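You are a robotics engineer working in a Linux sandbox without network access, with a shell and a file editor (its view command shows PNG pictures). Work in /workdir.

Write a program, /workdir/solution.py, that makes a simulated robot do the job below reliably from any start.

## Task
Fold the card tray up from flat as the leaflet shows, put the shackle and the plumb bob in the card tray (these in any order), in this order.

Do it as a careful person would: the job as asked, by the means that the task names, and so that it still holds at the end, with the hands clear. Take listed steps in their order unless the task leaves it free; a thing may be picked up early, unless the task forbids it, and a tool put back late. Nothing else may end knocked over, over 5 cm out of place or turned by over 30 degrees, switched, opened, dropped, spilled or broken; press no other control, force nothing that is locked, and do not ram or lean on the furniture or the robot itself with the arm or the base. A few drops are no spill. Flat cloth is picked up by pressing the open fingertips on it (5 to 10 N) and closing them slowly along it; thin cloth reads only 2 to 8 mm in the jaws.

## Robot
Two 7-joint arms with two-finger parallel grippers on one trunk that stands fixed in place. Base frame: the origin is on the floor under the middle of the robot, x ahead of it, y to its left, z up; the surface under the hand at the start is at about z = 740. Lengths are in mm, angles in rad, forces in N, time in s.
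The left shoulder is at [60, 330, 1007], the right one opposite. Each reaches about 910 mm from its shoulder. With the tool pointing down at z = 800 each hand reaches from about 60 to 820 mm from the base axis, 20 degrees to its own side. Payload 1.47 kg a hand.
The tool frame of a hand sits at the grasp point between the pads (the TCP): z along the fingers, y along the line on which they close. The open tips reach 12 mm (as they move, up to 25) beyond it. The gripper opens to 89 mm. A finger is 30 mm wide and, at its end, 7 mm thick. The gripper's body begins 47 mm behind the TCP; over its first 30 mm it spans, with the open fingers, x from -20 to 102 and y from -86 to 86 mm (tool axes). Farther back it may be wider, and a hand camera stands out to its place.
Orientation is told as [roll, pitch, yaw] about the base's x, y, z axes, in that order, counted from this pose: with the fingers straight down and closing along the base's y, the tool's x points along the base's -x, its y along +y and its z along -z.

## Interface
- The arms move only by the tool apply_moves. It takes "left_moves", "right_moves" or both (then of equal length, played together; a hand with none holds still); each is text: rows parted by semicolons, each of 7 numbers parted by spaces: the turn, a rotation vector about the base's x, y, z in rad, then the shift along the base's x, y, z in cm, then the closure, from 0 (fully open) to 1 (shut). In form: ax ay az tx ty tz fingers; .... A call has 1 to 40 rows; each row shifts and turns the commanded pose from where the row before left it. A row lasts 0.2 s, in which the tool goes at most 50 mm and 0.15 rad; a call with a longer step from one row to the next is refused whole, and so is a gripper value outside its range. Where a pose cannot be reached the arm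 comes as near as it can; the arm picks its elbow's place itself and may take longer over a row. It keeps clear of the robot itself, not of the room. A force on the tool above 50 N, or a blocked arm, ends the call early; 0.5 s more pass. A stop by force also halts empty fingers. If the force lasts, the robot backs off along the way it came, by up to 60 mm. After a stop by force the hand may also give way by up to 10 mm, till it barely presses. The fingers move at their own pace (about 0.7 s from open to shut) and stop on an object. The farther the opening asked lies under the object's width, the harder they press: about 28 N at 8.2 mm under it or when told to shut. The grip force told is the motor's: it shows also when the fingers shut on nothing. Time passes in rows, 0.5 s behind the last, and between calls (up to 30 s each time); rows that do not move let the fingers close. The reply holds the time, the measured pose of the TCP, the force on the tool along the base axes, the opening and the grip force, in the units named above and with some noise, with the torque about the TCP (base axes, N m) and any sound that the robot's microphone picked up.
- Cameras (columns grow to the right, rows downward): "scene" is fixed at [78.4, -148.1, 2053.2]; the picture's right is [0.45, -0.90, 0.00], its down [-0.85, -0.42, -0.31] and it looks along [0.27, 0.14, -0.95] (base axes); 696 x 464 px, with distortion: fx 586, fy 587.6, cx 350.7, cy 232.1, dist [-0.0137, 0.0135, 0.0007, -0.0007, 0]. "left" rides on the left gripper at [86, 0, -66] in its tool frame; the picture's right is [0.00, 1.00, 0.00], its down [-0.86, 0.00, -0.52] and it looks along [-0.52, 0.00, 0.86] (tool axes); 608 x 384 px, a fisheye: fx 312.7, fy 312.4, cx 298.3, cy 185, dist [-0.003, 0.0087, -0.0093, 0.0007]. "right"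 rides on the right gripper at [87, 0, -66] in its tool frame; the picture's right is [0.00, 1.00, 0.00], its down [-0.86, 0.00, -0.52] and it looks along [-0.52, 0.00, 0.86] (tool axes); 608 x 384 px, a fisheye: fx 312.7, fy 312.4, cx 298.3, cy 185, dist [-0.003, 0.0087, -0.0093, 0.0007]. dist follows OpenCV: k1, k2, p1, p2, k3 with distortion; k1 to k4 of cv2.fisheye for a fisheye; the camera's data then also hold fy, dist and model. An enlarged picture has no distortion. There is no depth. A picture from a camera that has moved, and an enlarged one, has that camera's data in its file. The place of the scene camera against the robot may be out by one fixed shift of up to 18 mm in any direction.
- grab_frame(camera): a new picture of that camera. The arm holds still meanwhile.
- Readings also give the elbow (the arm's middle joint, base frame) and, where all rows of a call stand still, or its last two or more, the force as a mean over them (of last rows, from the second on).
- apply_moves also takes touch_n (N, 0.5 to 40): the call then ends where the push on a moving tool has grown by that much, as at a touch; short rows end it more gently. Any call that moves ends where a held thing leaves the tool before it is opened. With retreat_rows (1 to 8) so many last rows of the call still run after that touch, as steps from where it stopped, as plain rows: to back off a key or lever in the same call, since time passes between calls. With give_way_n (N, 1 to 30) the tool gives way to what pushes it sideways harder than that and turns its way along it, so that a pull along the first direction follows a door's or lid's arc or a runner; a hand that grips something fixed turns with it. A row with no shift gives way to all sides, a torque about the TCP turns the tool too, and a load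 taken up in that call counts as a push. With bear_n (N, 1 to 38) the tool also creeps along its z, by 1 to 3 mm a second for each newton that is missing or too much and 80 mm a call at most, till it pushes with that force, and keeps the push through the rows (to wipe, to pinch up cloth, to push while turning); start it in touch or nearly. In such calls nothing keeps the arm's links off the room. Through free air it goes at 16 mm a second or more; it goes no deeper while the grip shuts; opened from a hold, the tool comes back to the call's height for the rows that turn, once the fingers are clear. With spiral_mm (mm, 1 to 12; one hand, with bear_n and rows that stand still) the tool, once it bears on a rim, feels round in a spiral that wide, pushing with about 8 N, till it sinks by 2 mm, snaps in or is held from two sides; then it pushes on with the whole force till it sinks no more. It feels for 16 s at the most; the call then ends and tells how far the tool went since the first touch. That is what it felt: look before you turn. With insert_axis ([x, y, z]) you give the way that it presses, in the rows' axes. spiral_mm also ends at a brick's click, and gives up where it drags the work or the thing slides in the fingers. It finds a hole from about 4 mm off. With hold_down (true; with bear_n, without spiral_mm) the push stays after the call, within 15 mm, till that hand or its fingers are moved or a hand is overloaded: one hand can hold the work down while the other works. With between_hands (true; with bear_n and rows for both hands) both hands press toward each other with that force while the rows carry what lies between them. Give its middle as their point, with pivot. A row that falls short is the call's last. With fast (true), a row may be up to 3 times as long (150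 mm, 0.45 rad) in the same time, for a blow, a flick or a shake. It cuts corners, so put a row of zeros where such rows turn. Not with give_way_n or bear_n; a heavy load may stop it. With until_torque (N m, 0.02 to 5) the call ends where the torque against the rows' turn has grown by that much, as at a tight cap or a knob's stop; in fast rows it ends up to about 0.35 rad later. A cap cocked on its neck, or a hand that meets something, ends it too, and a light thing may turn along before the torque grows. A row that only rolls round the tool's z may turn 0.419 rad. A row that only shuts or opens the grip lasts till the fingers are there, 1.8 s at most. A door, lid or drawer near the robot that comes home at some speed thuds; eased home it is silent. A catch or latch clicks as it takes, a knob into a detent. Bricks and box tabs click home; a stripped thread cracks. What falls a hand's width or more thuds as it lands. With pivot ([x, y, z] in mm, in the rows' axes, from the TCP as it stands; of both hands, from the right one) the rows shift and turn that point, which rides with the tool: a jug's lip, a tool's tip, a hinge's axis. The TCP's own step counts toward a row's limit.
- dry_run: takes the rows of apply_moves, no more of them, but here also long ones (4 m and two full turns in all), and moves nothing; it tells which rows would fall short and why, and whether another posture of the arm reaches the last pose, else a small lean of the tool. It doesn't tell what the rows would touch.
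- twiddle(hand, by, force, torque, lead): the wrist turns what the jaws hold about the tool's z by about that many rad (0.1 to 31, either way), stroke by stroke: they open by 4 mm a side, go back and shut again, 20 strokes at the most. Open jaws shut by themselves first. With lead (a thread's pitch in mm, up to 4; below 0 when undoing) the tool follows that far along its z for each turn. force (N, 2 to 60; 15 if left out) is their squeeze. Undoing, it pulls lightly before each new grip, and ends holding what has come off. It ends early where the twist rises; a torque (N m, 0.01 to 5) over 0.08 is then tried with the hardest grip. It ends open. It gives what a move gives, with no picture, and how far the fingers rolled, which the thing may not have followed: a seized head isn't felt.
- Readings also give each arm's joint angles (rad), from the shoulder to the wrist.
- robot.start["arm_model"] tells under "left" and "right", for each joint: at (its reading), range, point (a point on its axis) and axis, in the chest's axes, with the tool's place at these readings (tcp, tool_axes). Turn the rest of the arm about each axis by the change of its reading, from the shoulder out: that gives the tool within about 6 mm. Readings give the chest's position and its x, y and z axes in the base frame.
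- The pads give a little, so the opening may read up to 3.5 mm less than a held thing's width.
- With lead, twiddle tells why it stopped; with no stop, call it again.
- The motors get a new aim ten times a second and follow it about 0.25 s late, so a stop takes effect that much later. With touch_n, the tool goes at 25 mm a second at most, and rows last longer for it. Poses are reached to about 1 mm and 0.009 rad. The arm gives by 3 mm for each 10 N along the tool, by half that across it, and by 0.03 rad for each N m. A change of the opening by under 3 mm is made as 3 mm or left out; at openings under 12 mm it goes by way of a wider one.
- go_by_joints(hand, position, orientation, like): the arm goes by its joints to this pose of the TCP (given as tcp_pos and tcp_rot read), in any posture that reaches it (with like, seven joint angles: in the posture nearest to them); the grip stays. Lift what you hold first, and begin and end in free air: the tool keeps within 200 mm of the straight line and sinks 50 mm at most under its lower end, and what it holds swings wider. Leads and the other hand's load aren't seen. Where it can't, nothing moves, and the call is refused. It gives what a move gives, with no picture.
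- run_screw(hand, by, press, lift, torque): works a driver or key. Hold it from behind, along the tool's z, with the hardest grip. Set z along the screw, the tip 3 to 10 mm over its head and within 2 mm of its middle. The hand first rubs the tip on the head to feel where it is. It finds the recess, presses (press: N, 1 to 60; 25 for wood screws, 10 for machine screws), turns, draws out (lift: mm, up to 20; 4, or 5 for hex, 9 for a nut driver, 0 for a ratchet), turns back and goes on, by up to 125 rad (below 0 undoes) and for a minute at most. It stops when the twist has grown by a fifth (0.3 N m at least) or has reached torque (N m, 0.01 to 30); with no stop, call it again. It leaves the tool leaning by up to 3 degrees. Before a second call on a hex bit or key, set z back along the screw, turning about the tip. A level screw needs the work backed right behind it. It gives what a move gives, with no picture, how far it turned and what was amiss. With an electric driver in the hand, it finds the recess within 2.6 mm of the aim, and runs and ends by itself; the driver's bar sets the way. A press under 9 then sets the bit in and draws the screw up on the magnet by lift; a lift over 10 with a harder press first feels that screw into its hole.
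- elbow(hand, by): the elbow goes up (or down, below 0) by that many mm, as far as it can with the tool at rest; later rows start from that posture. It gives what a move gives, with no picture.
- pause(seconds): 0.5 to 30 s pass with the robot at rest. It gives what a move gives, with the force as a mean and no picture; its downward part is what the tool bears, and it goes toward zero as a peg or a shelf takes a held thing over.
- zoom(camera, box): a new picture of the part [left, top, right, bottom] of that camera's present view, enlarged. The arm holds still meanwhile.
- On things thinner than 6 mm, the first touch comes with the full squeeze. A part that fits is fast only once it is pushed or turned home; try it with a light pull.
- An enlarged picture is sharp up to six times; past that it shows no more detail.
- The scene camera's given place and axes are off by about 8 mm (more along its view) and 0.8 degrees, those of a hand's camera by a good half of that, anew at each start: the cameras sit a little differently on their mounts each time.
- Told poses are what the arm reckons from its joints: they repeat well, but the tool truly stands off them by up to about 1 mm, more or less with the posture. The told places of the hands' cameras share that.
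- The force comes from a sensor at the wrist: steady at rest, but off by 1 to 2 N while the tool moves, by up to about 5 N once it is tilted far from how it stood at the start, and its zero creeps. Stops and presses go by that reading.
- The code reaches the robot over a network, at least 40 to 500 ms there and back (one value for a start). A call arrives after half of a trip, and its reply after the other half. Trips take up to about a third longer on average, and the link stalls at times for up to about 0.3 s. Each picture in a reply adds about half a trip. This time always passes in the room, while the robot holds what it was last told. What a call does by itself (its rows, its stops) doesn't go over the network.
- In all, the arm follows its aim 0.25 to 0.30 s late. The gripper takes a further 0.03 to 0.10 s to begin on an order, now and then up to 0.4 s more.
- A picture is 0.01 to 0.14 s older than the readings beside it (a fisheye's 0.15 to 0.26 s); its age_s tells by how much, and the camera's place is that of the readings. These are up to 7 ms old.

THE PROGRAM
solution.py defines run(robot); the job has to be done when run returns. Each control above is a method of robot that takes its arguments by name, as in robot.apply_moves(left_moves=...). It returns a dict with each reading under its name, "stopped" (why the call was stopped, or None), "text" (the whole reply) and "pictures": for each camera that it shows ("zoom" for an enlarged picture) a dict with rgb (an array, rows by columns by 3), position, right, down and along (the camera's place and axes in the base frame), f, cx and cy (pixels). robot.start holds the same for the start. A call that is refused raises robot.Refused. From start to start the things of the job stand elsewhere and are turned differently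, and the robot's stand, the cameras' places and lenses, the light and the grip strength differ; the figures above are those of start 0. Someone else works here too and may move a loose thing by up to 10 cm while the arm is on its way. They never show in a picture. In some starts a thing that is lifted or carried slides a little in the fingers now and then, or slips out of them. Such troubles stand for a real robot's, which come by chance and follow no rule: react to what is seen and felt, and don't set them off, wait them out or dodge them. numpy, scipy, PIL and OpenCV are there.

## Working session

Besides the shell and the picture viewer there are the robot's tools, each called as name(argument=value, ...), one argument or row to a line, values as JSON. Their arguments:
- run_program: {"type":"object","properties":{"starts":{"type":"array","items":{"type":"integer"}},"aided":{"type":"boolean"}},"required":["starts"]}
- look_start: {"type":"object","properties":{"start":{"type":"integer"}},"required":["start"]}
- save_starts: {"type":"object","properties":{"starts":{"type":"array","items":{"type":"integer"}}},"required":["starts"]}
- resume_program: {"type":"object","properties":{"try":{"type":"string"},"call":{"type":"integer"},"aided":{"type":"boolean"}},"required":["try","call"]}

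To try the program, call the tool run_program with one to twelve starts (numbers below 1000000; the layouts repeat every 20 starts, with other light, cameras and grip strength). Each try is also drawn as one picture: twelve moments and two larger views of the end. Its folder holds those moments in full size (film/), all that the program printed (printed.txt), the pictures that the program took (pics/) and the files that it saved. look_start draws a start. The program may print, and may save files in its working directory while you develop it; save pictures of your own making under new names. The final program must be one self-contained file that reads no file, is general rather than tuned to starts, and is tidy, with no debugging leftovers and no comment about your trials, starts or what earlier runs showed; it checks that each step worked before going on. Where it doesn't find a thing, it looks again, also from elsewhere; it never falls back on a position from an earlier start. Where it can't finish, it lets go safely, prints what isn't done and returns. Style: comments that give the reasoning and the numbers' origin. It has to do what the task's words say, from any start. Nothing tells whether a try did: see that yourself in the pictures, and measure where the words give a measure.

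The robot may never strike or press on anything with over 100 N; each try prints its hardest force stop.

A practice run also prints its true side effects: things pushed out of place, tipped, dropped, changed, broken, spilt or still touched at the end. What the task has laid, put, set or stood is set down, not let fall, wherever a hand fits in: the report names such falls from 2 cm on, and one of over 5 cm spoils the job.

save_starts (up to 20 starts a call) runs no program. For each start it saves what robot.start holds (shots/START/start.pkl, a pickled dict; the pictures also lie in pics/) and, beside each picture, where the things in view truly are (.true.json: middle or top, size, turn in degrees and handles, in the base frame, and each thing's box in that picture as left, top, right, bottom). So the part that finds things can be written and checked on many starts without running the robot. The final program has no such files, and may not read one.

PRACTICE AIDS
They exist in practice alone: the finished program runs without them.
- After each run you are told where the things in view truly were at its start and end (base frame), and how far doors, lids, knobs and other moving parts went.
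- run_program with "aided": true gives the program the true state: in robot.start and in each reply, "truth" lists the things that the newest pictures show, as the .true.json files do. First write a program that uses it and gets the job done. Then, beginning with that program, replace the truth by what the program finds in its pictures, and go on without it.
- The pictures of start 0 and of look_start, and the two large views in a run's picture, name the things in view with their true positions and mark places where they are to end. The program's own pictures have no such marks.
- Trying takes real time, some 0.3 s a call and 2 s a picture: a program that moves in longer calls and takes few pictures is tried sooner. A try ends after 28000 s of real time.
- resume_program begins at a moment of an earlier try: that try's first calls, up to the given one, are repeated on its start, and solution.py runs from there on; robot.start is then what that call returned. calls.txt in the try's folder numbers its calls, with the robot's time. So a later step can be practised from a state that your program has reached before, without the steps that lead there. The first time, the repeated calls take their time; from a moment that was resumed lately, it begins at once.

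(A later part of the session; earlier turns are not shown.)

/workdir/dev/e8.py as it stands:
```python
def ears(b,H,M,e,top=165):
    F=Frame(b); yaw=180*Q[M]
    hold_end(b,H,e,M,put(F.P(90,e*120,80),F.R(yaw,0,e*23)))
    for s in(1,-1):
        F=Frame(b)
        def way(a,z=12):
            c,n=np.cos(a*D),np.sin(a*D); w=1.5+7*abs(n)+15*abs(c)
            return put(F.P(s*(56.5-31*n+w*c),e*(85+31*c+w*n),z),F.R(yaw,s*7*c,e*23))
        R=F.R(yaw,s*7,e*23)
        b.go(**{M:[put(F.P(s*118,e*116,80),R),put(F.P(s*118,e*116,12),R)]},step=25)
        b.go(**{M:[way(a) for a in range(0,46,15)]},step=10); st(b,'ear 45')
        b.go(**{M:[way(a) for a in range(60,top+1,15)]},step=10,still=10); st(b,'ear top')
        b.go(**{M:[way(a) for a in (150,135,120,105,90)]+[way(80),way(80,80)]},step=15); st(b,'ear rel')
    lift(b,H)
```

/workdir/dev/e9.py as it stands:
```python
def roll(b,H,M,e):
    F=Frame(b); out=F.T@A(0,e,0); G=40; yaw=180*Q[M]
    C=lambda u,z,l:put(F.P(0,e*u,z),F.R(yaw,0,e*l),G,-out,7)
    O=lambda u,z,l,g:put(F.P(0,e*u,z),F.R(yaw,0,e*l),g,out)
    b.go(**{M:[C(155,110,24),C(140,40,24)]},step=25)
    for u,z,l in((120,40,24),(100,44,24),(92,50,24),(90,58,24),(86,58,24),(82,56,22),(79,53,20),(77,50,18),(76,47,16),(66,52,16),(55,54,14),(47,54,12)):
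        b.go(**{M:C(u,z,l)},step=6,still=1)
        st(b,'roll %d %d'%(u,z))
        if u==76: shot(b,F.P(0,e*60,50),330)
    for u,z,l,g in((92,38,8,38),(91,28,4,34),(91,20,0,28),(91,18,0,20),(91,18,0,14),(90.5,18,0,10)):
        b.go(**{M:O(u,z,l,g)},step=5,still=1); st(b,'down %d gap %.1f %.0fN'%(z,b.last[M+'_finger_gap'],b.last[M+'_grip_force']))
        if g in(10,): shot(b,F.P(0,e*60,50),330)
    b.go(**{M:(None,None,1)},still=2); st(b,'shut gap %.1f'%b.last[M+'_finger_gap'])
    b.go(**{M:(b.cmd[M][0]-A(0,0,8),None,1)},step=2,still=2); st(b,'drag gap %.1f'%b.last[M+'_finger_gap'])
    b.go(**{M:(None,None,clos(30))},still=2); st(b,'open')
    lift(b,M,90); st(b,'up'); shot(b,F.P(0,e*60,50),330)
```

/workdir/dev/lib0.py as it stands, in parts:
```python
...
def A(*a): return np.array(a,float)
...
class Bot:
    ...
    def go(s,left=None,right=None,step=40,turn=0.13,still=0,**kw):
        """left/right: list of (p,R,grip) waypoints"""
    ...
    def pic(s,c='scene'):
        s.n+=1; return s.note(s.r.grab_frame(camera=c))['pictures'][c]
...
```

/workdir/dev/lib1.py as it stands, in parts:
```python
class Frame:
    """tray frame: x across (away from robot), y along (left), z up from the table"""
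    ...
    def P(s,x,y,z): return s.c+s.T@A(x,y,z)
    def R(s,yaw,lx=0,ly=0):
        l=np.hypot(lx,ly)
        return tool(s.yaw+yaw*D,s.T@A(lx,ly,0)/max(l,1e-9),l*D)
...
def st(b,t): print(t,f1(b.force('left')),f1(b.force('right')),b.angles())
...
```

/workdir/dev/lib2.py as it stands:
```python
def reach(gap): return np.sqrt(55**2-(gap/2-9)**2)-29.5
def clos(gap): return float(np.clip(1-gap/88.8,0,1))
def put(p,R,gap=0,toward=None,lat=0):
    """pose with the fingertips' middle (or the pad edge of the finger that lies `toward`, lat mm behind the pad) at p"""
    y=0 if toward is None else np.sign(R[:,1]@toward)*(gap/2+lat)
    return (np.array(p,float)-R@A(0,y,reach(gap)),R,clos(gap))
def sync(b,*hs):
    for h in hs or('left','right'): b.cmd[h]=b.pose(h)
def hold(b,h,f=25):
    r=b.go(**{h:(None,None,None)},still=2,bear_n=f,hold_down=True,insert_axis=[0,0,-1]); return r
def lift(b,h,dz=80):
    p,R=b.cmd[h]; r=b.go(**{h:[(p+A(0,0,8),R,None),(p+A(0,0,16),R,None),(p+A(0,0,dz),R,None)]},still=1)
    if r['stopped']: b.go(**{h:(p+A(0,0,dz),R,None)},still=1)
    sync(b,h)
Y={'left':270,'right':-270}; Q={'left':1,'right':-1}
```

View /workdir/v/a.png

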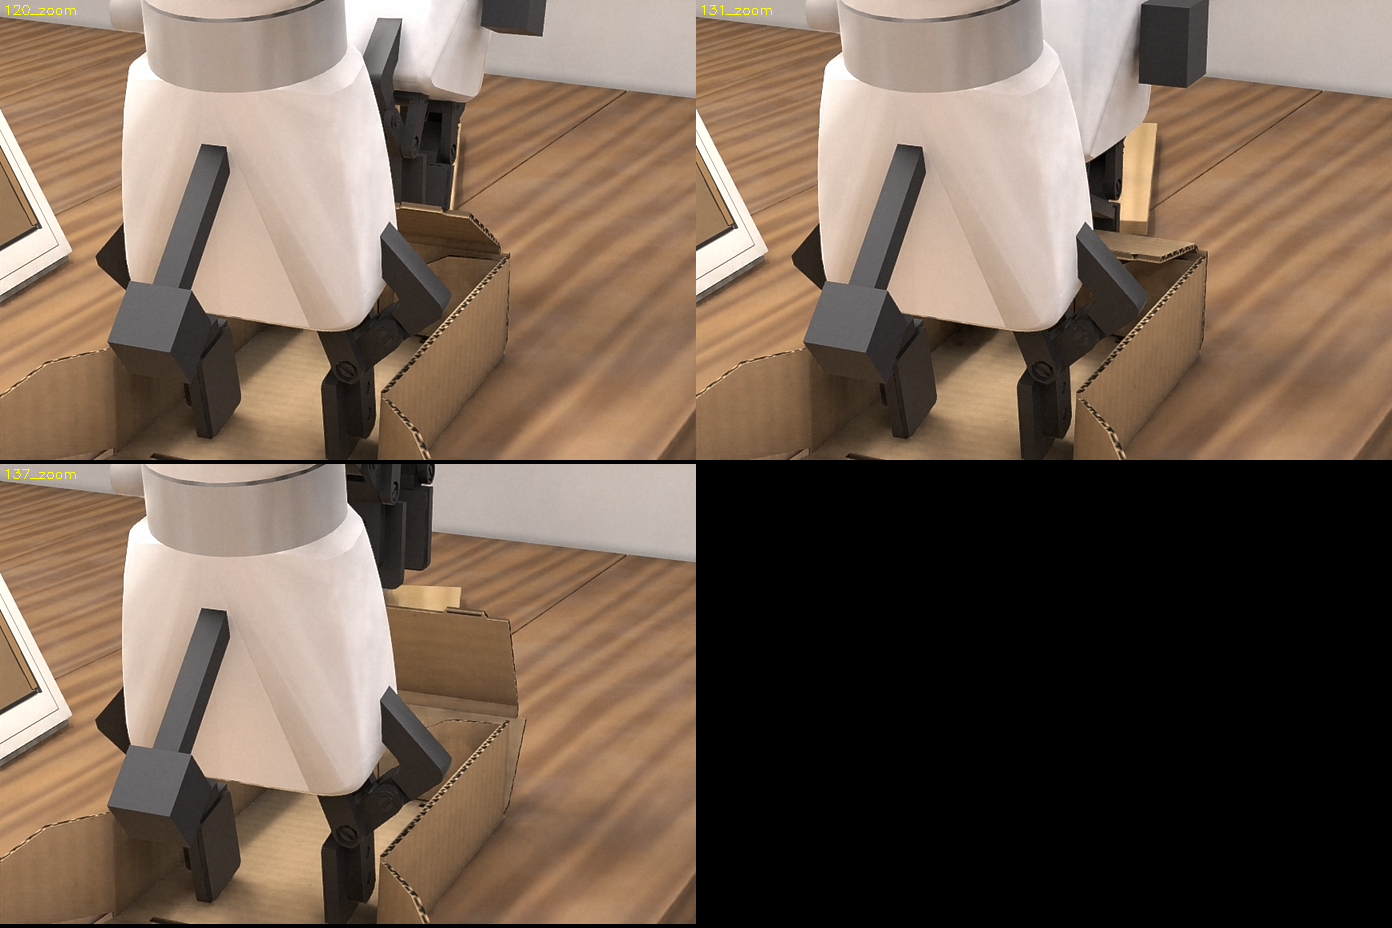

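```bash
cd /workdir; sed -n '1005,1082p' runs/025_start4/log.txt | grep -v "^left\|chest" | cut -c1-200; grep "card tray left" runs/025_start4/log.txt | head -3
```

```text
right_tcp_pos: [385.7, 34.4, 809.4]
right_tcp_rot: [-0.389, 0.0, -3.054]
right_force: [0.1, -1.6, 1.6]
right_ft_torque: [0.07, -0.1, -0.06]
right_finger_gap: 39.6
right_grip_force: 0.0
right_joint angles: [0.654, 0.225, 0.14, 2.344, 0.71, 0.41, 0.065]
right_elbow: [147.9, -253.9, 1280.9]
right joints allow a turn about the tool's z of: [3.142, -4.363]
=== 45
t: 219.9
right_tcp_pos: [385.0, 38.4, 807.7]
right_tcp_rot: [-0.354, 0.0, -3.053]
right_force: [0.2, -1.3, 1.6]
right_ft_torque: [0.01, -0.04, -0.03]
right_finger_gap: 40.0
right_grip_force: 0.1
right_joint angles: [0.688, 0.236, 0.117, 2.33, 0.627, 0.414, 0.154]
right_elbow: [148.0, -250.0, 1280.0]
right joints allow a turn about the tool's z of: [2.967, -4.363]
=== 46
t: 221.2
right_tcp_pos: [384.9, 40.7, 806.7]
right_tcp_rot: [-0.321, -0.003, -3.054]
right_force: [-1.2, -1.9, 5.3]
right_ft_torque: [0.09, -0.01, 0.01]
right_finger_gap: 40.8
right_grip_force: 1.1
right_joint angles: [0.716, 0.246, 0.093, 2.313, 0.553, 0.429, 0.229]
right_elbow: [149.0, -245.8, 1278.1]
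right joints allow a turn about the tool's z of: [2.967, -4.538]
=== 47
t: 222.4
right_tcp_pos: [384.9, 43.5, 806.8]
right_tcp_rot: [-0.289, 0.0, -3.052]
right_force: [-1.8, -1.1, 7.0]
right_ft_torque: [0.13, -0.04, 0.01]
right_finger_gap: 41.2
right_grip_force: 1.0
```

```bash
cd /workdir; sed -n '76,86p' runs/025_start4/calls.txt; cat > dev/r.py <<'E'
def run(robot):
    b=Bot(robot); b.both=False; H,M,e='left','right',-1
    F=Frame(b); out=F.T@A(0,e,0); G=40; yaw=180*Q[M]
    C=lambda u,z,l:put(F.P(0,e*u,z),F.R(yaw,0,e*l),G,-out,7)
    b.go(**{M:[C(155,110,24),C(140,40,24)]},step=25)
    for u,z,l in((120,40,24),(100,44,24),(92,50,24),(90,58,24),(86,58,24),(82,56,22),(79,53,20),(77,50,18),(76,47,16),(66,52,16),(55,54,14),(47,54,12)):
        b.go(**{M:C(u,z,l)},step=6,still=1)
        st(b,'roll %d %d'%(u,z))
        if u in(86,76,47): b.pic('left'); b.pic('right')
E
./mk dev/lib0.py dev/lib1.py dev/lib2.py dev/e6.py dev/e7.py dev/e8.py dev/e9.py dev/r.py
```

```text
76 196.9 s apply_moves
77 198.4 s apply_moves
78 199.9 s apply_moves
79 201.2 s apply_moves
80 202.6 s apply_moves
81 207.5 s apply_moves
82 209.4 s apply_moves
83 211.3 s apply_moves
84 213.1 s apply_moves
85 214.6 s apply_moves
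86 216.1 s apply_moves
```

resume_program(
  try="025_start4",
  call=81,
  aided=true,
)

```text
start 4: the program ran to its end; ended at 230 s after 19 calls; force stops 0; side effects: card tray is still touched; card tray left inner is still touched; picture: runs/026_start4/film.png
truly, at the start (base frame, mm): card tray middle [434.0, 123.0, 741.0], turned 94.0 degrees; shackle middle [490.0, -125.0, 759.0], turned 21.0 degrees; card tray inside top [430.0, 123.0, 743.0], turned 94.0 degrees; plumb bob middle [529.0, -227.0, 761.0], turned 101.0 degrees; goods board middle [509.0, -175.0, 744.0], turned 21.0 degrees; card tray left inner wall middle [446.0, -43.0, 741.0], turned to -0.0 degrees (shut 90.0, open 0.0); card tray right outer wall middle [426.0, 236.0, 741.0], turned to 0.0 degrees (shut 90.0, open 0.0); card tray right wall top middle [424.0, 263.0, 741.0], turned to -0.0 degrees (shut 90.0, open 0.0); card tray right back ear middle [347.0, 227.0, 741.0], turned to -0.0 degrees (shut 90.0, open 0.0); card tray right inner wall middle [422.0, 290.0, 741.0], turned to -0.0 degrees (shut 90.0, open 0.0); card tray left wall top middle [444.0, -16.0, 741.0], turned to -0.0 degrees (shut 90.0, open 0.0); card tray right front ear middle [505.0, 238.0, 741.0], turned to -0.0 degrees (shut 90.0, open 0.0); card tray back wall middle [354.0, 118.0, 741.0], turned to -0.0 degrees (shut 90.0, open 0.0); leaflet middle [653.0, 266.0, 873.0], turned -85.0 degrees; card tray front wall middle [514.0, 129.0, 741.0], turned to -0.0 degrees (shut 90.0, open 0.0); card tray left outer wall middle [442.0, 11.0, 741.0], turned to 0.0 degrees (shut 90.0, open 0.0)
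truly, at the end (base frame, mm): card tray middle [375.0, 152.0, 741.0], turned 95.0 degrees; card tray inside top [371.0, 151.0, 743.0], turned 95.0 degrees; plumb bob middle [529.0, -227.0, 761.0], turned 101.0 degrees; card tray left inner wall middle [380.0, 90.0, 804.0], turned to 35.5 degrees (shut 90.0, open 0.0); card tray left wall top middle [382.0, 66.0, 792.0], turned to 32.7 degrees (shut 90.0, open 0.0); card tray left outer wall middle [383.0, 64.0, 766.0], turned to 90.6 degrees (shut 90.0, open 0.0); card tray left front ear middle [415.0, 70.0, 765.0], turned to 90.2 degrees (shut 90.0, open 0.0); card tray left back ear middle [350.0, 65.0, 765.0], turned to 92.1 degrees (shut 90.0, open 0.0); card tray right outer wall middle [365.0, 264.0, 742.0], turned to 0.1 degrees (shut 90.0, open 0.0); card tray front wall middle [432.0, 157.0, 766.0], turned to 88.9 degrees (shut 90.0, open 0.0); card tray back wall middle [318.0, 147.0, 766.0], turned to 88.3 degrees (shut 90.0, open 0.0); card tray right front ear middle [440.0, 261.0, 764.0], turned to -43.5 degrees (shut 90.0, open 0.0); card tray right back ear middle [292.0, 247.0, 764.0], turned to -44.4 degrees (shut 90.0, open 0.0); card tray right wall top middle [363.0, 291.0, 742.0], turned to -0.0 degrees (shut 90.0, open 0.0); card tray right inner wall middle [361.0, 318.0, 742.0], turned to -0.0 degrees (shut 90.0, open 0.0); leaflet middle [653.0, 266.0, 873.0], turned -85.0 degrees
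truly, parts that move: card tray left inner wall turns from 90 (shut) to 0 (open) degrees: -0 at the start, -0 to 47.5 on the way, 35.5 at the end; card tray right outer wall turns from 90 (shut) to 0 (open) degrees: 0 at the start, 0 to 0.1 on the way, 0.1 at the end; card tray right wall top turns from 90 (shut) to 0 (open) degrees: -0 at the start, -0 to -0 on the way, -0 at the end; card tray right back ear turns from 90 (shut) to 0 (open) degrees: -0 at the start, -44.5 to -0 on the way, -44.4 at the end; card tray right inner wall turns from 90 (shut) to 0 (open) degrees: -0 at the start, -0 to -0 on the way, -0 at the end; card tray left wall top turns from 90 (shut) to 0 (open) degrees: -0 at the start, -0 to 39.1 on the way, 32.7 at the end; card tray right front ear turns from 90 (shut) to 0 (open) degrees: -0 at the start, -43.5 to -0 on the way, -43.5 at the end; card tray back wall turns from 90 (shut) to 0 (open) degrees: -0 at the start, -0 to 95.9 on the way, 88.3 at the end
roll 120 40 (-4.6,0.5,23.9) (-0.1,-0.6,-0.4) @375,152,741 95/0 F89 B88 L:89,92;58,17,23 R:-44,-44;0,0,0
roll 100 44 (-4.5,0.4,24.1) (0.1,-1.2,2.1) @375,152,741 95/0 F89 B88 L:89,92;80,17,23 R:-44,-44;0,0,0
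roll 92 50 (-4.5,0.4,24.1) (0.4,-0.4,-0.2) @375,152,741 95/0 F89 B88 L:89,92;86,17,23 R:-44,-44;0,0,0
roll 90 58 (-4.5,0.4,23.9) (-0.3,-0.2,-0.7) @375,152,741 95/0 F89 B88 L:89,92;85,17,23 R:-44,-44;0,0,0
roll 86 58 (-4.5,0.7,24.0) (0.3,-0.7,-0.3) @375,152,741 95/0 F89 B88 L:90,92;90,17,23 R:-44,-44;0,0,0
roll 82 56 (-4.5,0.3,23.9) (-0.3,-2.0,2.3) @375,152,741 95/0 F89 B88 L:90,92;91,21,23 R:-44,-44;0,0,0
roll 79 53 (-4.4,0.4,23.8) (-1.0,-2.5,2.7) @375,152,741 95/0 F89 B88 L:90,92;91,22,23 R:-44,-44;0,0,0
roll 77 50 (-4.5,0.7,23.8) (-0.4,-1.3,5.1) @375,152,741 95/0 F89 B88 L:90,92;91,26,26 R:-44,-44;0,0,0
roll 76 47 (-4.5,0.8,23.7) (-1.9,-1.0,7.5) @375,152,741 95/0 F89 B88 L:90,92;91,31,29 R:-44,-44;0,0,0
roll 66 52 (-4.7,0.8,24.0) (-0.4,-2.5,1.3) @375,152,741 95/0 F89 B88 L:90,92;91,30,28 R:-44,-44;0,0,0
roll 55 54 (-4.4,0.7,23.8) (-0.4,-2.6,1.4) @375,152,741 95/0 F89 B88 L:90,92;91,31,33 R:-44,-44;0,0,0
roll 47 54 (-4.4,0.6,23.8) (-1.0,-1.8,1.6) @375,152,741 95/0 F89 B88 L:90,92;91,33,36 R:-44,-44;0,0,0
```

```bash
cd /workdir; ./mont a 2 1 runs/026_start4/pics/*t.png; ls runs/026_start4/pics
```

```text
116_left.json
116_left.png
117_right.json
117_right.png
122_left.json
122_left.png
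123_right.json
123_right.png
128_left.json
128_left.png
129_right.json
129_right.png
```

View /workdir/v/a.png

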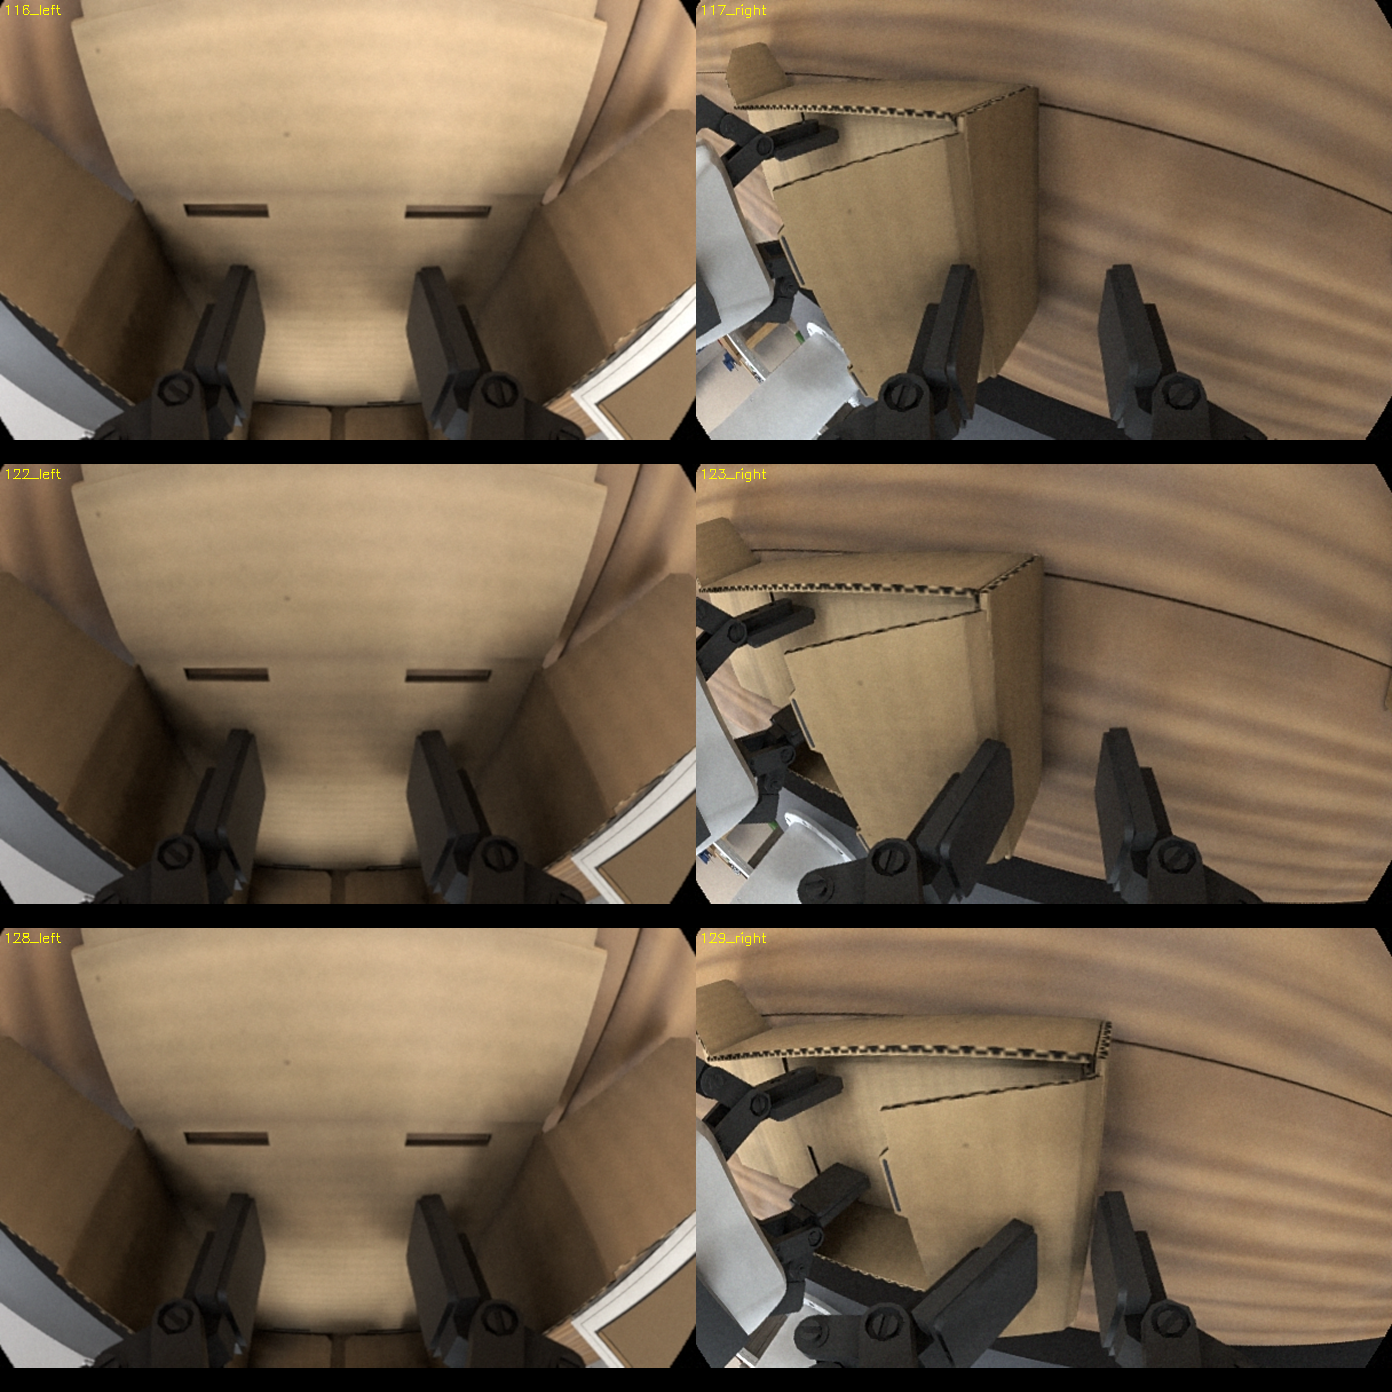

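```bash
cd /workdir; cat > dev/e9.py <<'E'
def ridge(b,H,M,e):
    F=Frame(b); out=F.T@A(0,e,0); yaw=180*Q[M]
    C=lambda u,z,l:put(F.P(0,e*u,z),F.R(yaw,0,e*l),0,-out,7)
    b.go(**{M:[C(155,110,24),C(140,40,24)]},step=25)
    for u,z,l in((120,40,24),(100,44,24),(92,52,24),(88,57,24),(84,57,22),(81,55,18),(79,52,14),(77,50,10),(76,47,6),(76,45,4)):
        b.go(**{M:C(u,z,l)},step=6,still=1)
        st(b,'ridge %d %d'%(u,z))
    b.pic(M)
    b.go(**{M:[C(80,58,15),C(95,58,22),C(135,50,24),C(150,60,24)]},step=10); st(b,'rel')
def roll(b,H,M,e):
    F=Frame(b); out=F.T@A(0,e,0); G=40; yaw=180*Q[M]
    C=lambda u,z,l:put(F.P(0,e*u,z),F.R(yaw,0,e*l),G,-out,7)
    O=lambda u,z,l,g:put(F.P(0,e*u,z),F.R(yaw,0,e*l),g,out)
    b.go(**{M:[C(150,75,30)]},step=25,still=2)
    for u,z,l in((115,78,30),(90,82,30),(68,78,30),(55,70,26),(47,57,15)):
        b.go(**{M:C(u,z,l)},step=8); st(b,'roll %d'%u)
    b.pic(M)
    for u,z,l,g in((92,38,8,38),(91,28,4,34),(91,20,0,28),(91,18,0,20),(91,18,0,14),(90.5,18,0,10)):
        b.go(**{M:O(u,z,l,g)},step=5,still=1); st(b,'down %d gap %.1f %.0fN'%(z,b.last[M+'_finger_gap'],b.last[M+'_grip_force']))
        if g in(20,): b.pic(M)
    b.go(**{M:(None,None,1)},still=2); st(b,'shut gap %.1f'%b.last[M+'_finger_gap'])
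    b.go(**{M:(b.cmd[M][0]-A(0,0,8),None,1)},step=2,still=2); st(b,'drag gap %.1f'%b.last[M+'_finger_gap'])
    b.go(**{M:(None,None,clos(30))},still=2); st(b,'open')
    lift(b,M,70); st(b,'up'); b.pic(M)
E
cat > dev/r.py <<'E'
def run(robot):
    b=Bot(robot); b.both=False; H,M,e='left','right',-1
    ridge(b,H,M,e); roll(b,H,M,e)
E
./mk dev/lib0.py dev/lib1.py dev/lib2.py dev/e6.py dev/e7.py dev/e8.py dev/e9.py dev/r.py
```

```text
(no output)
```

resume_program(
  try="025_start4",
  call=81,
  aided=true,
)

```text
start 4: the program ran to its end; ended at 255 s after 32 calls; force stops 0; side effects: card tray is still touched; picture: runs/027_start4/film.png
truly, at the start (base frame, mm): card tray middle [434.0, 123.0, 741.0], turned 94.0 degrees; shackle middle [490.0, -125.0, 759.0], turned 21.0 degrees; card tray inside top [430.0, 123.0, 743.0], turned 94.0 degrees; plumb bob middle [529.0, -227.0, 761.0], turned 101.0 degrees; goods board middle [509.0, -175.0, 744.0], turned 21.0 degrees; card tray left inner wall middle [446.0, -43.0, 741.0], turned to -0.0 degrees (shut 90.0, open 0.0); card tray right outer wall middle [426.0, 236.0, 741.0], turned to 0.0 degrees (shut 90.0, open 0.0); card tray right wall top middle [424.0, 263.0, 741.0], turned to -0.0 degrees (shut 90.0, open 0.0); card tray right back ear middle [347.0, 227.0, 741.0], turned to -0.0 degrees (shut 90.0, open 0.0); card tray right inner wall middle [422.0, 290.0, 741.0], turned to -0.0 degrees (shut 90.0, open 0.0); card tray left wall top middle [444.0, -16.0, 741.0], turned to -0.0 degrees (shut 90.0, open 0.0); card tray right front ear middle [505.0, 238.0, 741.0], turned to -0.0 degrees (shut 90.0, open 0.0); card tray back wall middle [354.0, 118.0, 741.0], turned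 to -0.0 degrees (shut 90.0, open 0.0); leaflet middle [653.0, 266.0, 873.0], turned -85.0 degrees; card tray front wall middle [514.0, 129.0, 741.0], turned to -0.0 degrees (shut 90.0, open 0.0); card tray left outer wall middle [442.0, 11.0, 741.0], turned to 0.0 degrees (shut 90.0, open 0.0)
truly, at the end (base frame, mm): card tray middle [375.0, 152.0, 741.0], turned 95.0 degrees; shackle middle [490.0, -125.0, 759.0], turned 21.0 degrees; card tray inside top [371.0, 151.0, 743.0], turned 95.0 degrees; card tray left inner wall middle [384.0, 57.0, 798.0], turned to 43.1 degrees (shut 90.0, open 0.0); card tray right outer wall middle [366.0, 264.0, 742.0], turned to 0.1 degrees (shut 90.0, open 0.0); card tray left wall top middle [385.0, 36.0, 783.0], turned to 54.4 degrees (shut 90.0, open 0.0); card tray front wall middle [432.0, 157.0, 766.0], turned to 88.5 degrees (shut 90.0, open 0.0); card tray back wall middle [318.0, 147.0, 766.0], turned to 88.0 degrees (shut 90.0, open 0.0); card tray left outer wall middle [384.0, 49.0, 761.0], turned to 52.5 degrees (shut 90.0, open 0.0); card tray left front ear middle [415.0, 69.0, 765.0], turned to 88.7 degrees (shut 90.0, open 0.0); card tray left back ear middle [350.0, 64.0, 765.0], turned to 88.6 degrees (shut 90.0, open 0.0); card tray right front ear middle [440.0, 260.0, 764.0], turned to -43.5 degrees (shut 90.0, open 0.0); card tray right back ear middle [292.0, 247.0, 764.0], turned to -44.4 degrees (shut 90.0, open 0.0); card tray right wall top middle [363.0, 291.0, 742.0], turned to -0.0 degrees (shut 90.0, open 0.0); card tray right inner wall middle [361.0, 318.0, 742.0], turned to -0.0 degrees (shut 90.0, open 0.0); leaflet middle [653.0, 266.0, 873.0], turned -85.0 degrees
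truly, parts that move: card tray left inner wall turns from 90 (shut) to 0 (open) degrees: -0 at the start, -0 to 77.8 on the way, 43.1 at the end; card tray right outer wall turns from 90 (shut) to 0 (open) degrees: 0 at the start, 0 to 0.1 on the way, 0.1 at the end; card tray right wall top turns from 90 (shut) to 0 (open) degrees: -0 at the start, -0 to -0 on the way, -0 at the end; card tray right back ear turns from 90 (shut) to 0 (open) degrees: -0 at the start, -44.5 to -0 on the way, -44.4 at the end; card tray right inner wall turns from 90 (shut) to 0 (open) degrees: -0 at the start, -0 to -0 on the way, -0 at the end; card tray left wall top turns from 90 (shut) to 0 (open) degrees: -0 at the start, -0 to 98.5 on the way, 54.4 at the end; card tray right front ear turns from 90 (shut) to 0 (open) degrees: -0 at the start, -43.5 to -0 on the way, -43.5 at the end; card tray back wall turns from 90 (shut) to 0 (open) degrees: -0 at the start, -0 to 88.3 on the way, 88 at the end
 R:-44,-44;0,0,0
ridge 92 52 (-4.8,0.3,24.1) (0.3,-0.3,-0.8) @375,152,741 95/0 F89 B88 L:89,92;85,17,23 R:-44,-44;0,0,0
ridge 88 57 (-4.4,0.7,24.0) (-0.4,-0.6,-0.6) @375,152,741 95/0 F89 B88 L:89,92;87,17,23 R:-44,-44;0,0,0
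ridge 84 57 (-4.5,0.7,23.9) (-0.6,-1.9,0.5) @375,152,741 95/0 F89 B88 L:90,92;91,19,23 R:-44,-44;0,0,0
ridge 81 55 (-4.6,0.4,23.8) (-1.1,-5.5,3.0) @375,152,741 95/0 F89 B88 L:92,92;91,27,23 R:-44,-44;0,0,0
ridge 79 52 (-4.4,0.9,23.7) (-2.2,-8.6,6.4) @375,152,741 95/0 F88 B88 L:107,107;91,36,23 R:-44,-44;0,0,0
ridge 77 50 (-4.2,0.7,23.5) (-2.7,-9.7,9.3) @375,152,741 95/0 F88 B88 L:109,109;91,52,23 R:-44,-44;0,0,0
ridge 76 47 (-4.4,1.3,23.7) (-3.2,-9.8,11.4) @375,152,741 95/0 F88 B88 L:109,110;91,70,23 R:-44,-44;0,0,0
ridge 76 45 (-4.2,1.4,23.4) (-3.5,-9.3,13.2) @375,152,741 95/0 F88 B88 L:109,110;91,80,23 R:-44,-44;0,0,0
rel (-4.4,1.2,24.2) (-0.5,0.2,-0.3) @375,152,741 95/0 F88 B88 L:89,92;52,42,23 R:-44,-44;0,0,0
roll 115 (-4.4,0.8,23.9) (-0.1,0.3,-0.6) @375,152,741 95/0 F88 B88 L:89,92;52,42,23 R:-44,-44;0,0,0
roll 90 (-4.2,1.1,24.0) (-0.3,0.1,-0.6) @375,152,741 95/0 F88 B88 L:89,92;59,44,23 R:-44,-44;0,0,0
roll 68 (-4.3,1.0,23.6) (-0.8,-0.3,-0.3) @375,152,741 95/0 F88 B88 L:89,92;71,48,24 R:-44,-44;0,0,0
roll 55 (-3.9,1.0,23.4) (-0.9,-0.1,0.8) @375,152,741 95/0 F88 B88 L:89,92;78,54,27 R:-44,-44;0,0,0
roll 47 (-4.3,0.8,23.6) (-0.9,-0.3,0.6) @375,152,741 95/0 F88 B88 L:89,92;85,63,30 R:-44,-44;0,0,0
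down 38 gap 37.2 0N (-4.4,1.0,23.8) (-0.3,0.2,1.1) @375,152,741 95/0 F88 B88 L:89,92;88,75,35 R:-44,-44;0,0,0
down 28 gap 34.4 1N (-4.2,1.3,23.6) (-1.3,0.4,1.8) @375,152,741 95/0 F88 B88 L:90,92;90,90,38 R:-44,-44;0,0,0
down 20 gap 28.4 1N (-4.1,1.0,23.6) (0.1,1.4,2.3) @375,152,741 95/0 F88 B88 L:89,92;89,98,48 R:-44,-44;0,0,0
down 18 gap 20.8 3N (-4.2,1.2,23.6) (-0.1,3.3,2.7) @375,152,741 95/0 F88 B88 L:89,90;89,98,59 R:-44,-44;0,0,0
down 18 gap 20.0 16N (-4.2,0.9,23.5) (0.8,7.0,1.3) @375,152,741 95/0 F88 B88 L:89,89;89,95,65 R:-44,-44;0,0,0
down 18 gap 18.8 25N (-4.4,0.7,23.6) (0.0,6.9,1.3) @375,152,741 95/0 F88 B88 L:89,89;89,90,73 R:-44,-44;0,0,0
shut gap 18.4 (-4.2,0.7,23.5) (-0.1,6.6,1.3) @375,152,741 95/0 F88 B88 L:89,89;88,88,76 R:-44,-44;0,0,0
drag gap 18.0 (-4.3,1.2,25.1) (-4.8,0.1,17.0) @375,152,741 95/0 F88 B88 L:89,89;88,86,78 R:-44,-44;0,0,0
open (-4.5,1.1,25.5) (-0.9,1.0,1.0) @375,152,741 95/0 F88 B88 L:89,89;88,84,68 R:-44,-44;0,0,0
up (-4.4,1.0,25.3) (-0.6,0.2,0.1) @375,152,741 95/0 F88 B88 L:89,89;52,54,43 R:-44,-44;0,0,0
```

```bash
cd /workdir; ./mont a 2 1 runs/027_start4/pics/*t.png; ls runs/027_start4/pics
```

```text
122_right.json
122_right.png
131_right.json
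131_right.png
137_right.json
137_right.png
145_right.json
145_right.png
```

View /workdir/v/a.png

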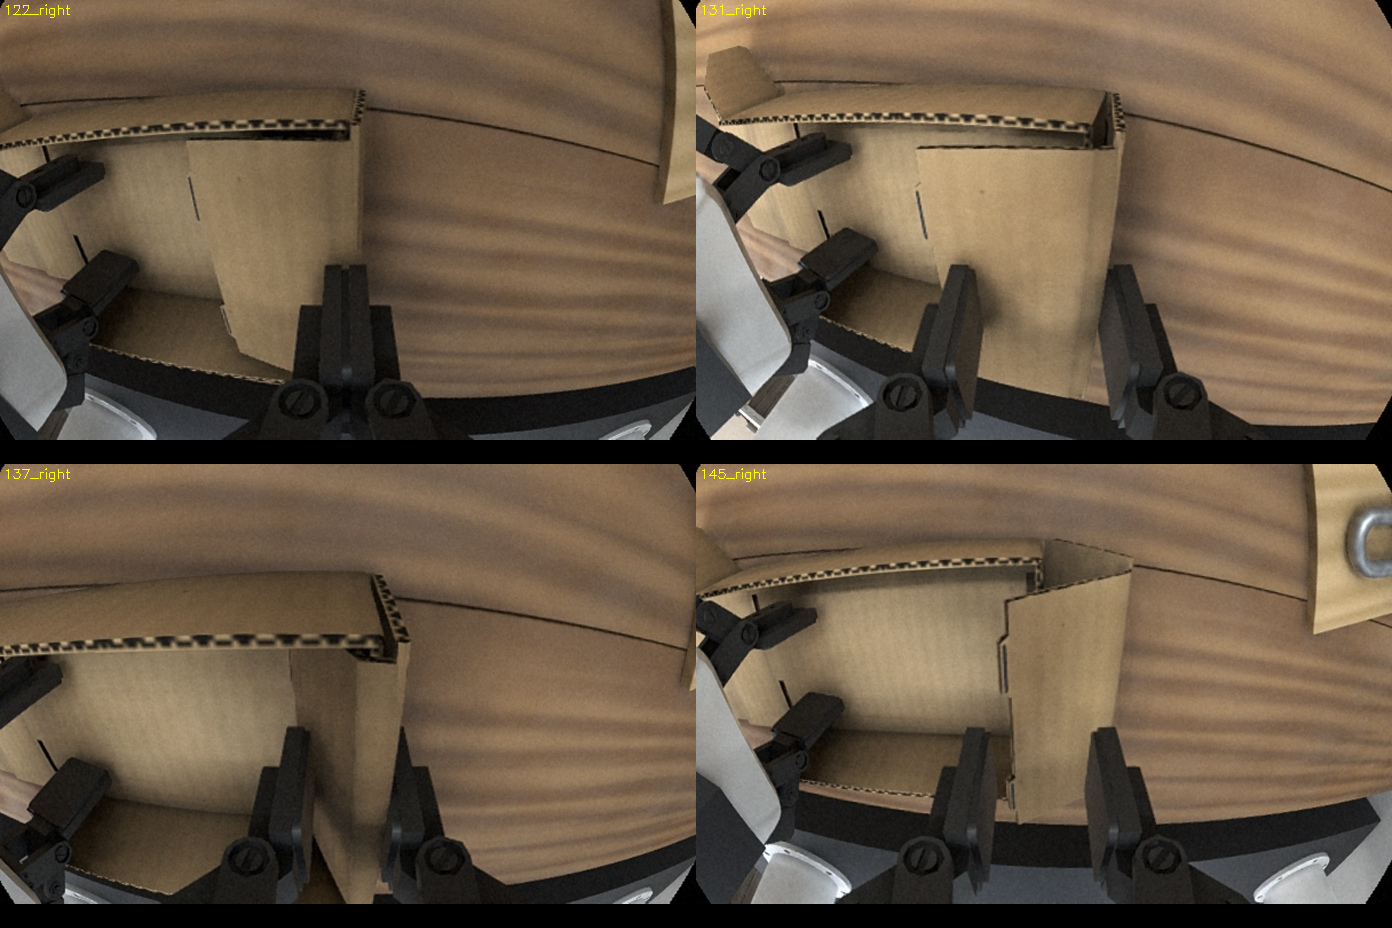

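```bash
cd /workdir; sed -n '100,106p' runs/027_start4/calls.txt; cat > dev/r.py <<'E'
def run(robot):
    b=Bot(robot); b.both=False; H,M,e='left','right',-1
    F=Frame(b); out=F.T@A(0,e,0); G=40; yaw=180*Q[M]
    O=lambda u,z,l,g:put(F.P(0,e*u,z),F.R(yaw,0,e*l),g,out)
    for u,z,l,g in((91,10,0,28),(91,11,0,25),(91,14,0,21),(91,18,0,17),(91,22,0,13),(90.5,26,0,9)):
        b.go(**{M:O(u,z,l,g)},step=1.5,still=1); st(b,'up %d gap %.1f %.0fN'%(z,b.last[M+'_finger_gap'],b.last[M+'_grip_force']))
    b.pic(M)
    for i in range(3):
        b.go(**{M:(b.cmd[M][0]-A(0,0,5),None,None)},step=2,still=2); st(b,'drag gap %.1f %.0fN'%(b.last[M+'_finger_gap'],b.last[M+'_grip_force']))
    b.go(**{M:(None,None,clos(30))},still=2); st(b,'open')
    lift(b,M,70); st(b,'up'); b.pic(M)
E
./mk dev/lib0.py dev/lib1.py dev/lib2.py dev/e6.py dev/e7.py dev/e8.py dev/e9.py dev/r.py
```

```text
100 237.2 s apply_moves
101 237.4 s grab_frame
102 239.1 s apply_moves
103 240.7 s apply_moves
104 242.2 s apply_moves
105 243.5 s apply_moves
106 243.8 s grab_frame
```

resume_program(
  try="027_start4",
  call=104,
  aided=true,
)

```text
start 4: the program ran to its end; ended at 263 s after 13 calls; force stops 0; side effects: card tray is still touched; picture: runs/028_start4/film.png
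truly, at the start (base frame, mm): card tray middle [434.0, 123.0, 741.0], turned 94.0 degrees; shackle middle [490.0, -125.0, 759.0], turned 21.0 degrees; card tray inside top [430.0, 123.0, 743.0], turned 94.0 degrees; plumb bob middle [529.0, -227.0, 761.0], turned 101.0 degrees; goods board middle [509.0, -175.0, 744.0], turned 21.0 degrees; card tray left inner wall middle [446.0, -43.0, 741.0], turned to -0.0 degrees (shut 90.0, open 0.0); card tray right outer wall middle [426.0, 236.0, 741.0], turned to 0.0 degrees (shut 90.0, open 0.0); card tray right wall top middle [424.0, 263.0, 741.0], turned to -0.0 degrees (shut 90.0, open 0.0); card tray right back ear middle [347.0, 227.0, 741.0], turned to -0.0 degrees (shut 90.0, open 0.0); card tray right inner wall middle [422.0, 290.0, 741.0], turned to -0.0 degrees (shut 90.0, open 0.0); card tray left wall top middle [444.0, -16.0, 741.0], turned to -0.0 degrees (shut 90.0, open 0.0); card tray right front ear middle [505.0, 238.0, 741.0], turned to -0.0 degrees (shut 90.0, open 0.0); card tray back wall middle [354.0, 118.0, 741.0], turned to -0.0 degrees (shut 90.0, open 0.0); leaflet middle [653.0, 266.0, 873.0], turned -85.0 degrees; card tray front wall middle [514.0, 129.0, 741.0], turned to -0.0 degrees (shut 90.0, open 0.0); card tray left outer wall middle [442.0, 11.0, 741.0], turned to 0.0 degrees (shut 90.0, open 0.0)
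truly, at the end (base frame, mm): card tray middle [376.0, 150.0, 741.0], turned 95.0 degrees; shackle middle [490.0, -125.0, 759.0], turned 21.0 degrees; card tray inside top [372.0, 150.0, 743.0], turned 95.0 degrees; card tray left wall top middle [384.0, 65.0, 790.0], turned to 80.4 degrees (shut 90.0, open 0.0); card tray right outer wall middle [367.0, 262.0, 742.0], turned to 1.1 degrees (shut 90.0, open 0.0); card tray back wall middle [319.0, 145.0, 766.0], turned to 88.2 degrees (shut 90.0, open 0.0); card tray front wall middle [433.0, 155.0, 766.0], turned to 88.5 degrees (shut 90.0, open 0.0); card tray left inner wall middle [383.0, 69.0, 767.0], turned to 98.7 degrees (shut 90.0, open 0.0); card tray left outer wall middle [384.0, 62.0, 766.0], turned to 89.5 degrees (shut 90.0, open 0.0); card tray left front ear middle [416.0, 68.0, 765.0], turned to 89.5 degrees (shut 90.0, open 0.0); card tray left back ear middle [351.0, 63.0, 765.0], turned to 89.5 degrees (shut 90.0, open 0.0); card tray right back ear middle [293.0, 246.0, 764.0], turned to -44.4 degrees (shut 90.0, open 0.0); card tray right front ear middle [441.0, 259.0, 764.0], turned to -43.5 degrees (shut 90.0, open 0.0); card tray right wall top middle [364.0, 290.0, 742.0], turned to -0.0 degrees (shut 90.0, open 0.0); card tray right inner wall middle [362.0, 316.0, 743.0], turned to -0.0 degrees (shut 90.0, open 0.0); leaflet middle [653.0, 266.0, 873.0], turned -85.0 degrees
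truly, parts that move: card tray left inner wall turns from 90 (shut) to 0 (open) degrees: -0 at the start, -0 to 110.2 on the way, 98.7 at the end; card tray right outer wall turns from 90 (shut) to 0 (open) degrees: 0 at the start, 0 to 2.5 on the way, 1.1 at the end; card tray right wall top turns from 90 (shut) to 0 (open) degrees: -0 at the start, -0 to -0 on the way, -0 at the end; card tray right back ear turns from 90 (shut) to 0 (open) degrees: -0 at the start, -44.5 to -0 on the way, -44.4 at the end; card tray right inner wall turns from 90 (shut) to 0 (open) degrees: -0 at the start, -0 to -0 on the way, -0 at the end; card tray left wall top turns from 90 (shut) to 0 (open) degrees: -0 at the start, -0 to 98.5 on the way, 80.4 at the end; card tray right front ear turns from 90 (shut) to 0 (open) degrees: -0 at the start, -43.5 to -0 on the way, -43.5 at the end; card tray back wall turns from 90 (shut) to 0 (open) degrees: -0 at the start, -0 to 88.3 on the way, 88.2 at the end
up 10 gap 28.4 1N (-4.3,1.0,23.7) (0.3,2.1,1.3) @375,152,741 95/0 F88 B88 L:89,90;89,98,57 R:-44,-44;0,0,0
up 11 gap 25.2 4N (-4.0,0.9,23.7) (-0.9,2.6,-1.5) @375,152,741 95/0 F88 B88 L:89,90;89,98,60 R:-44,-44;0,0,0
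up 14 gap 23.6 7N (-4.7,0.4,25.6) (0.1,7.3,-2.2) @375,152,742 95/0 F88 B88 L:89,89;89,94,66 R:-44,-44;0,0,0
up 18 gap 18.4 6N (-4.6,0.7,25.7) (0.0,5.6,-5.3) @376,151,742 95/1 F88 B88 L:89,89;89,81,86 R:-44,-44;1,0,0
up 22 gap 14.4 5N (-4.3,-0.8,25.4) (0.6,6.7,-5.6) @376,151,744 95/2 F88 B88 L:89,89;89,73,100 R:-44,-44;2,0,0
up 26 gap 10.4 5N (-4.4,-0.8,25.8) (0.6,5.4,-5.8) @376,151,745 95/2 F88 B88 L:90,90;90,69,109 R:-44,-44;2,0,0
drag gap 9.2 3N (-3.4,-1.0,23.4) (0.1,4.0,-4.3) @376,150,742 95/0 F88 B88 L:90,90;90,70,110 R:-44,-44;1,0,0
    ['heard: click, click']
drag gap 9.6 4N (-3.2,-0.6,23.5) (-2.5,-1.0,3.8) @376,150,741 95/0 F88 B88 L:90,90;90,80,100 R:-44,-44;1,0,0
drag gap 9.6 3N (-3.7,-0.4,24.9) (-0.3,1.4,-0.5) @376,150,741 95/0 F88 B88 L:90,90;90,80,100 R:-44,-44;1,0,0
open (-3.6,-0.4,24.6) (-0.3,0.5,-0.5) @376,150,741 95/0 F88 B88 L:90,90;90,80,99 R:-44,-44;1,0,0
up (-3.6,-0.4,24.9) (-0.5,0.4,-0.3) @376,150,741 95/0 F88 B88 L:90,90;90,80,99 R:-44,-44;1,0,0
```

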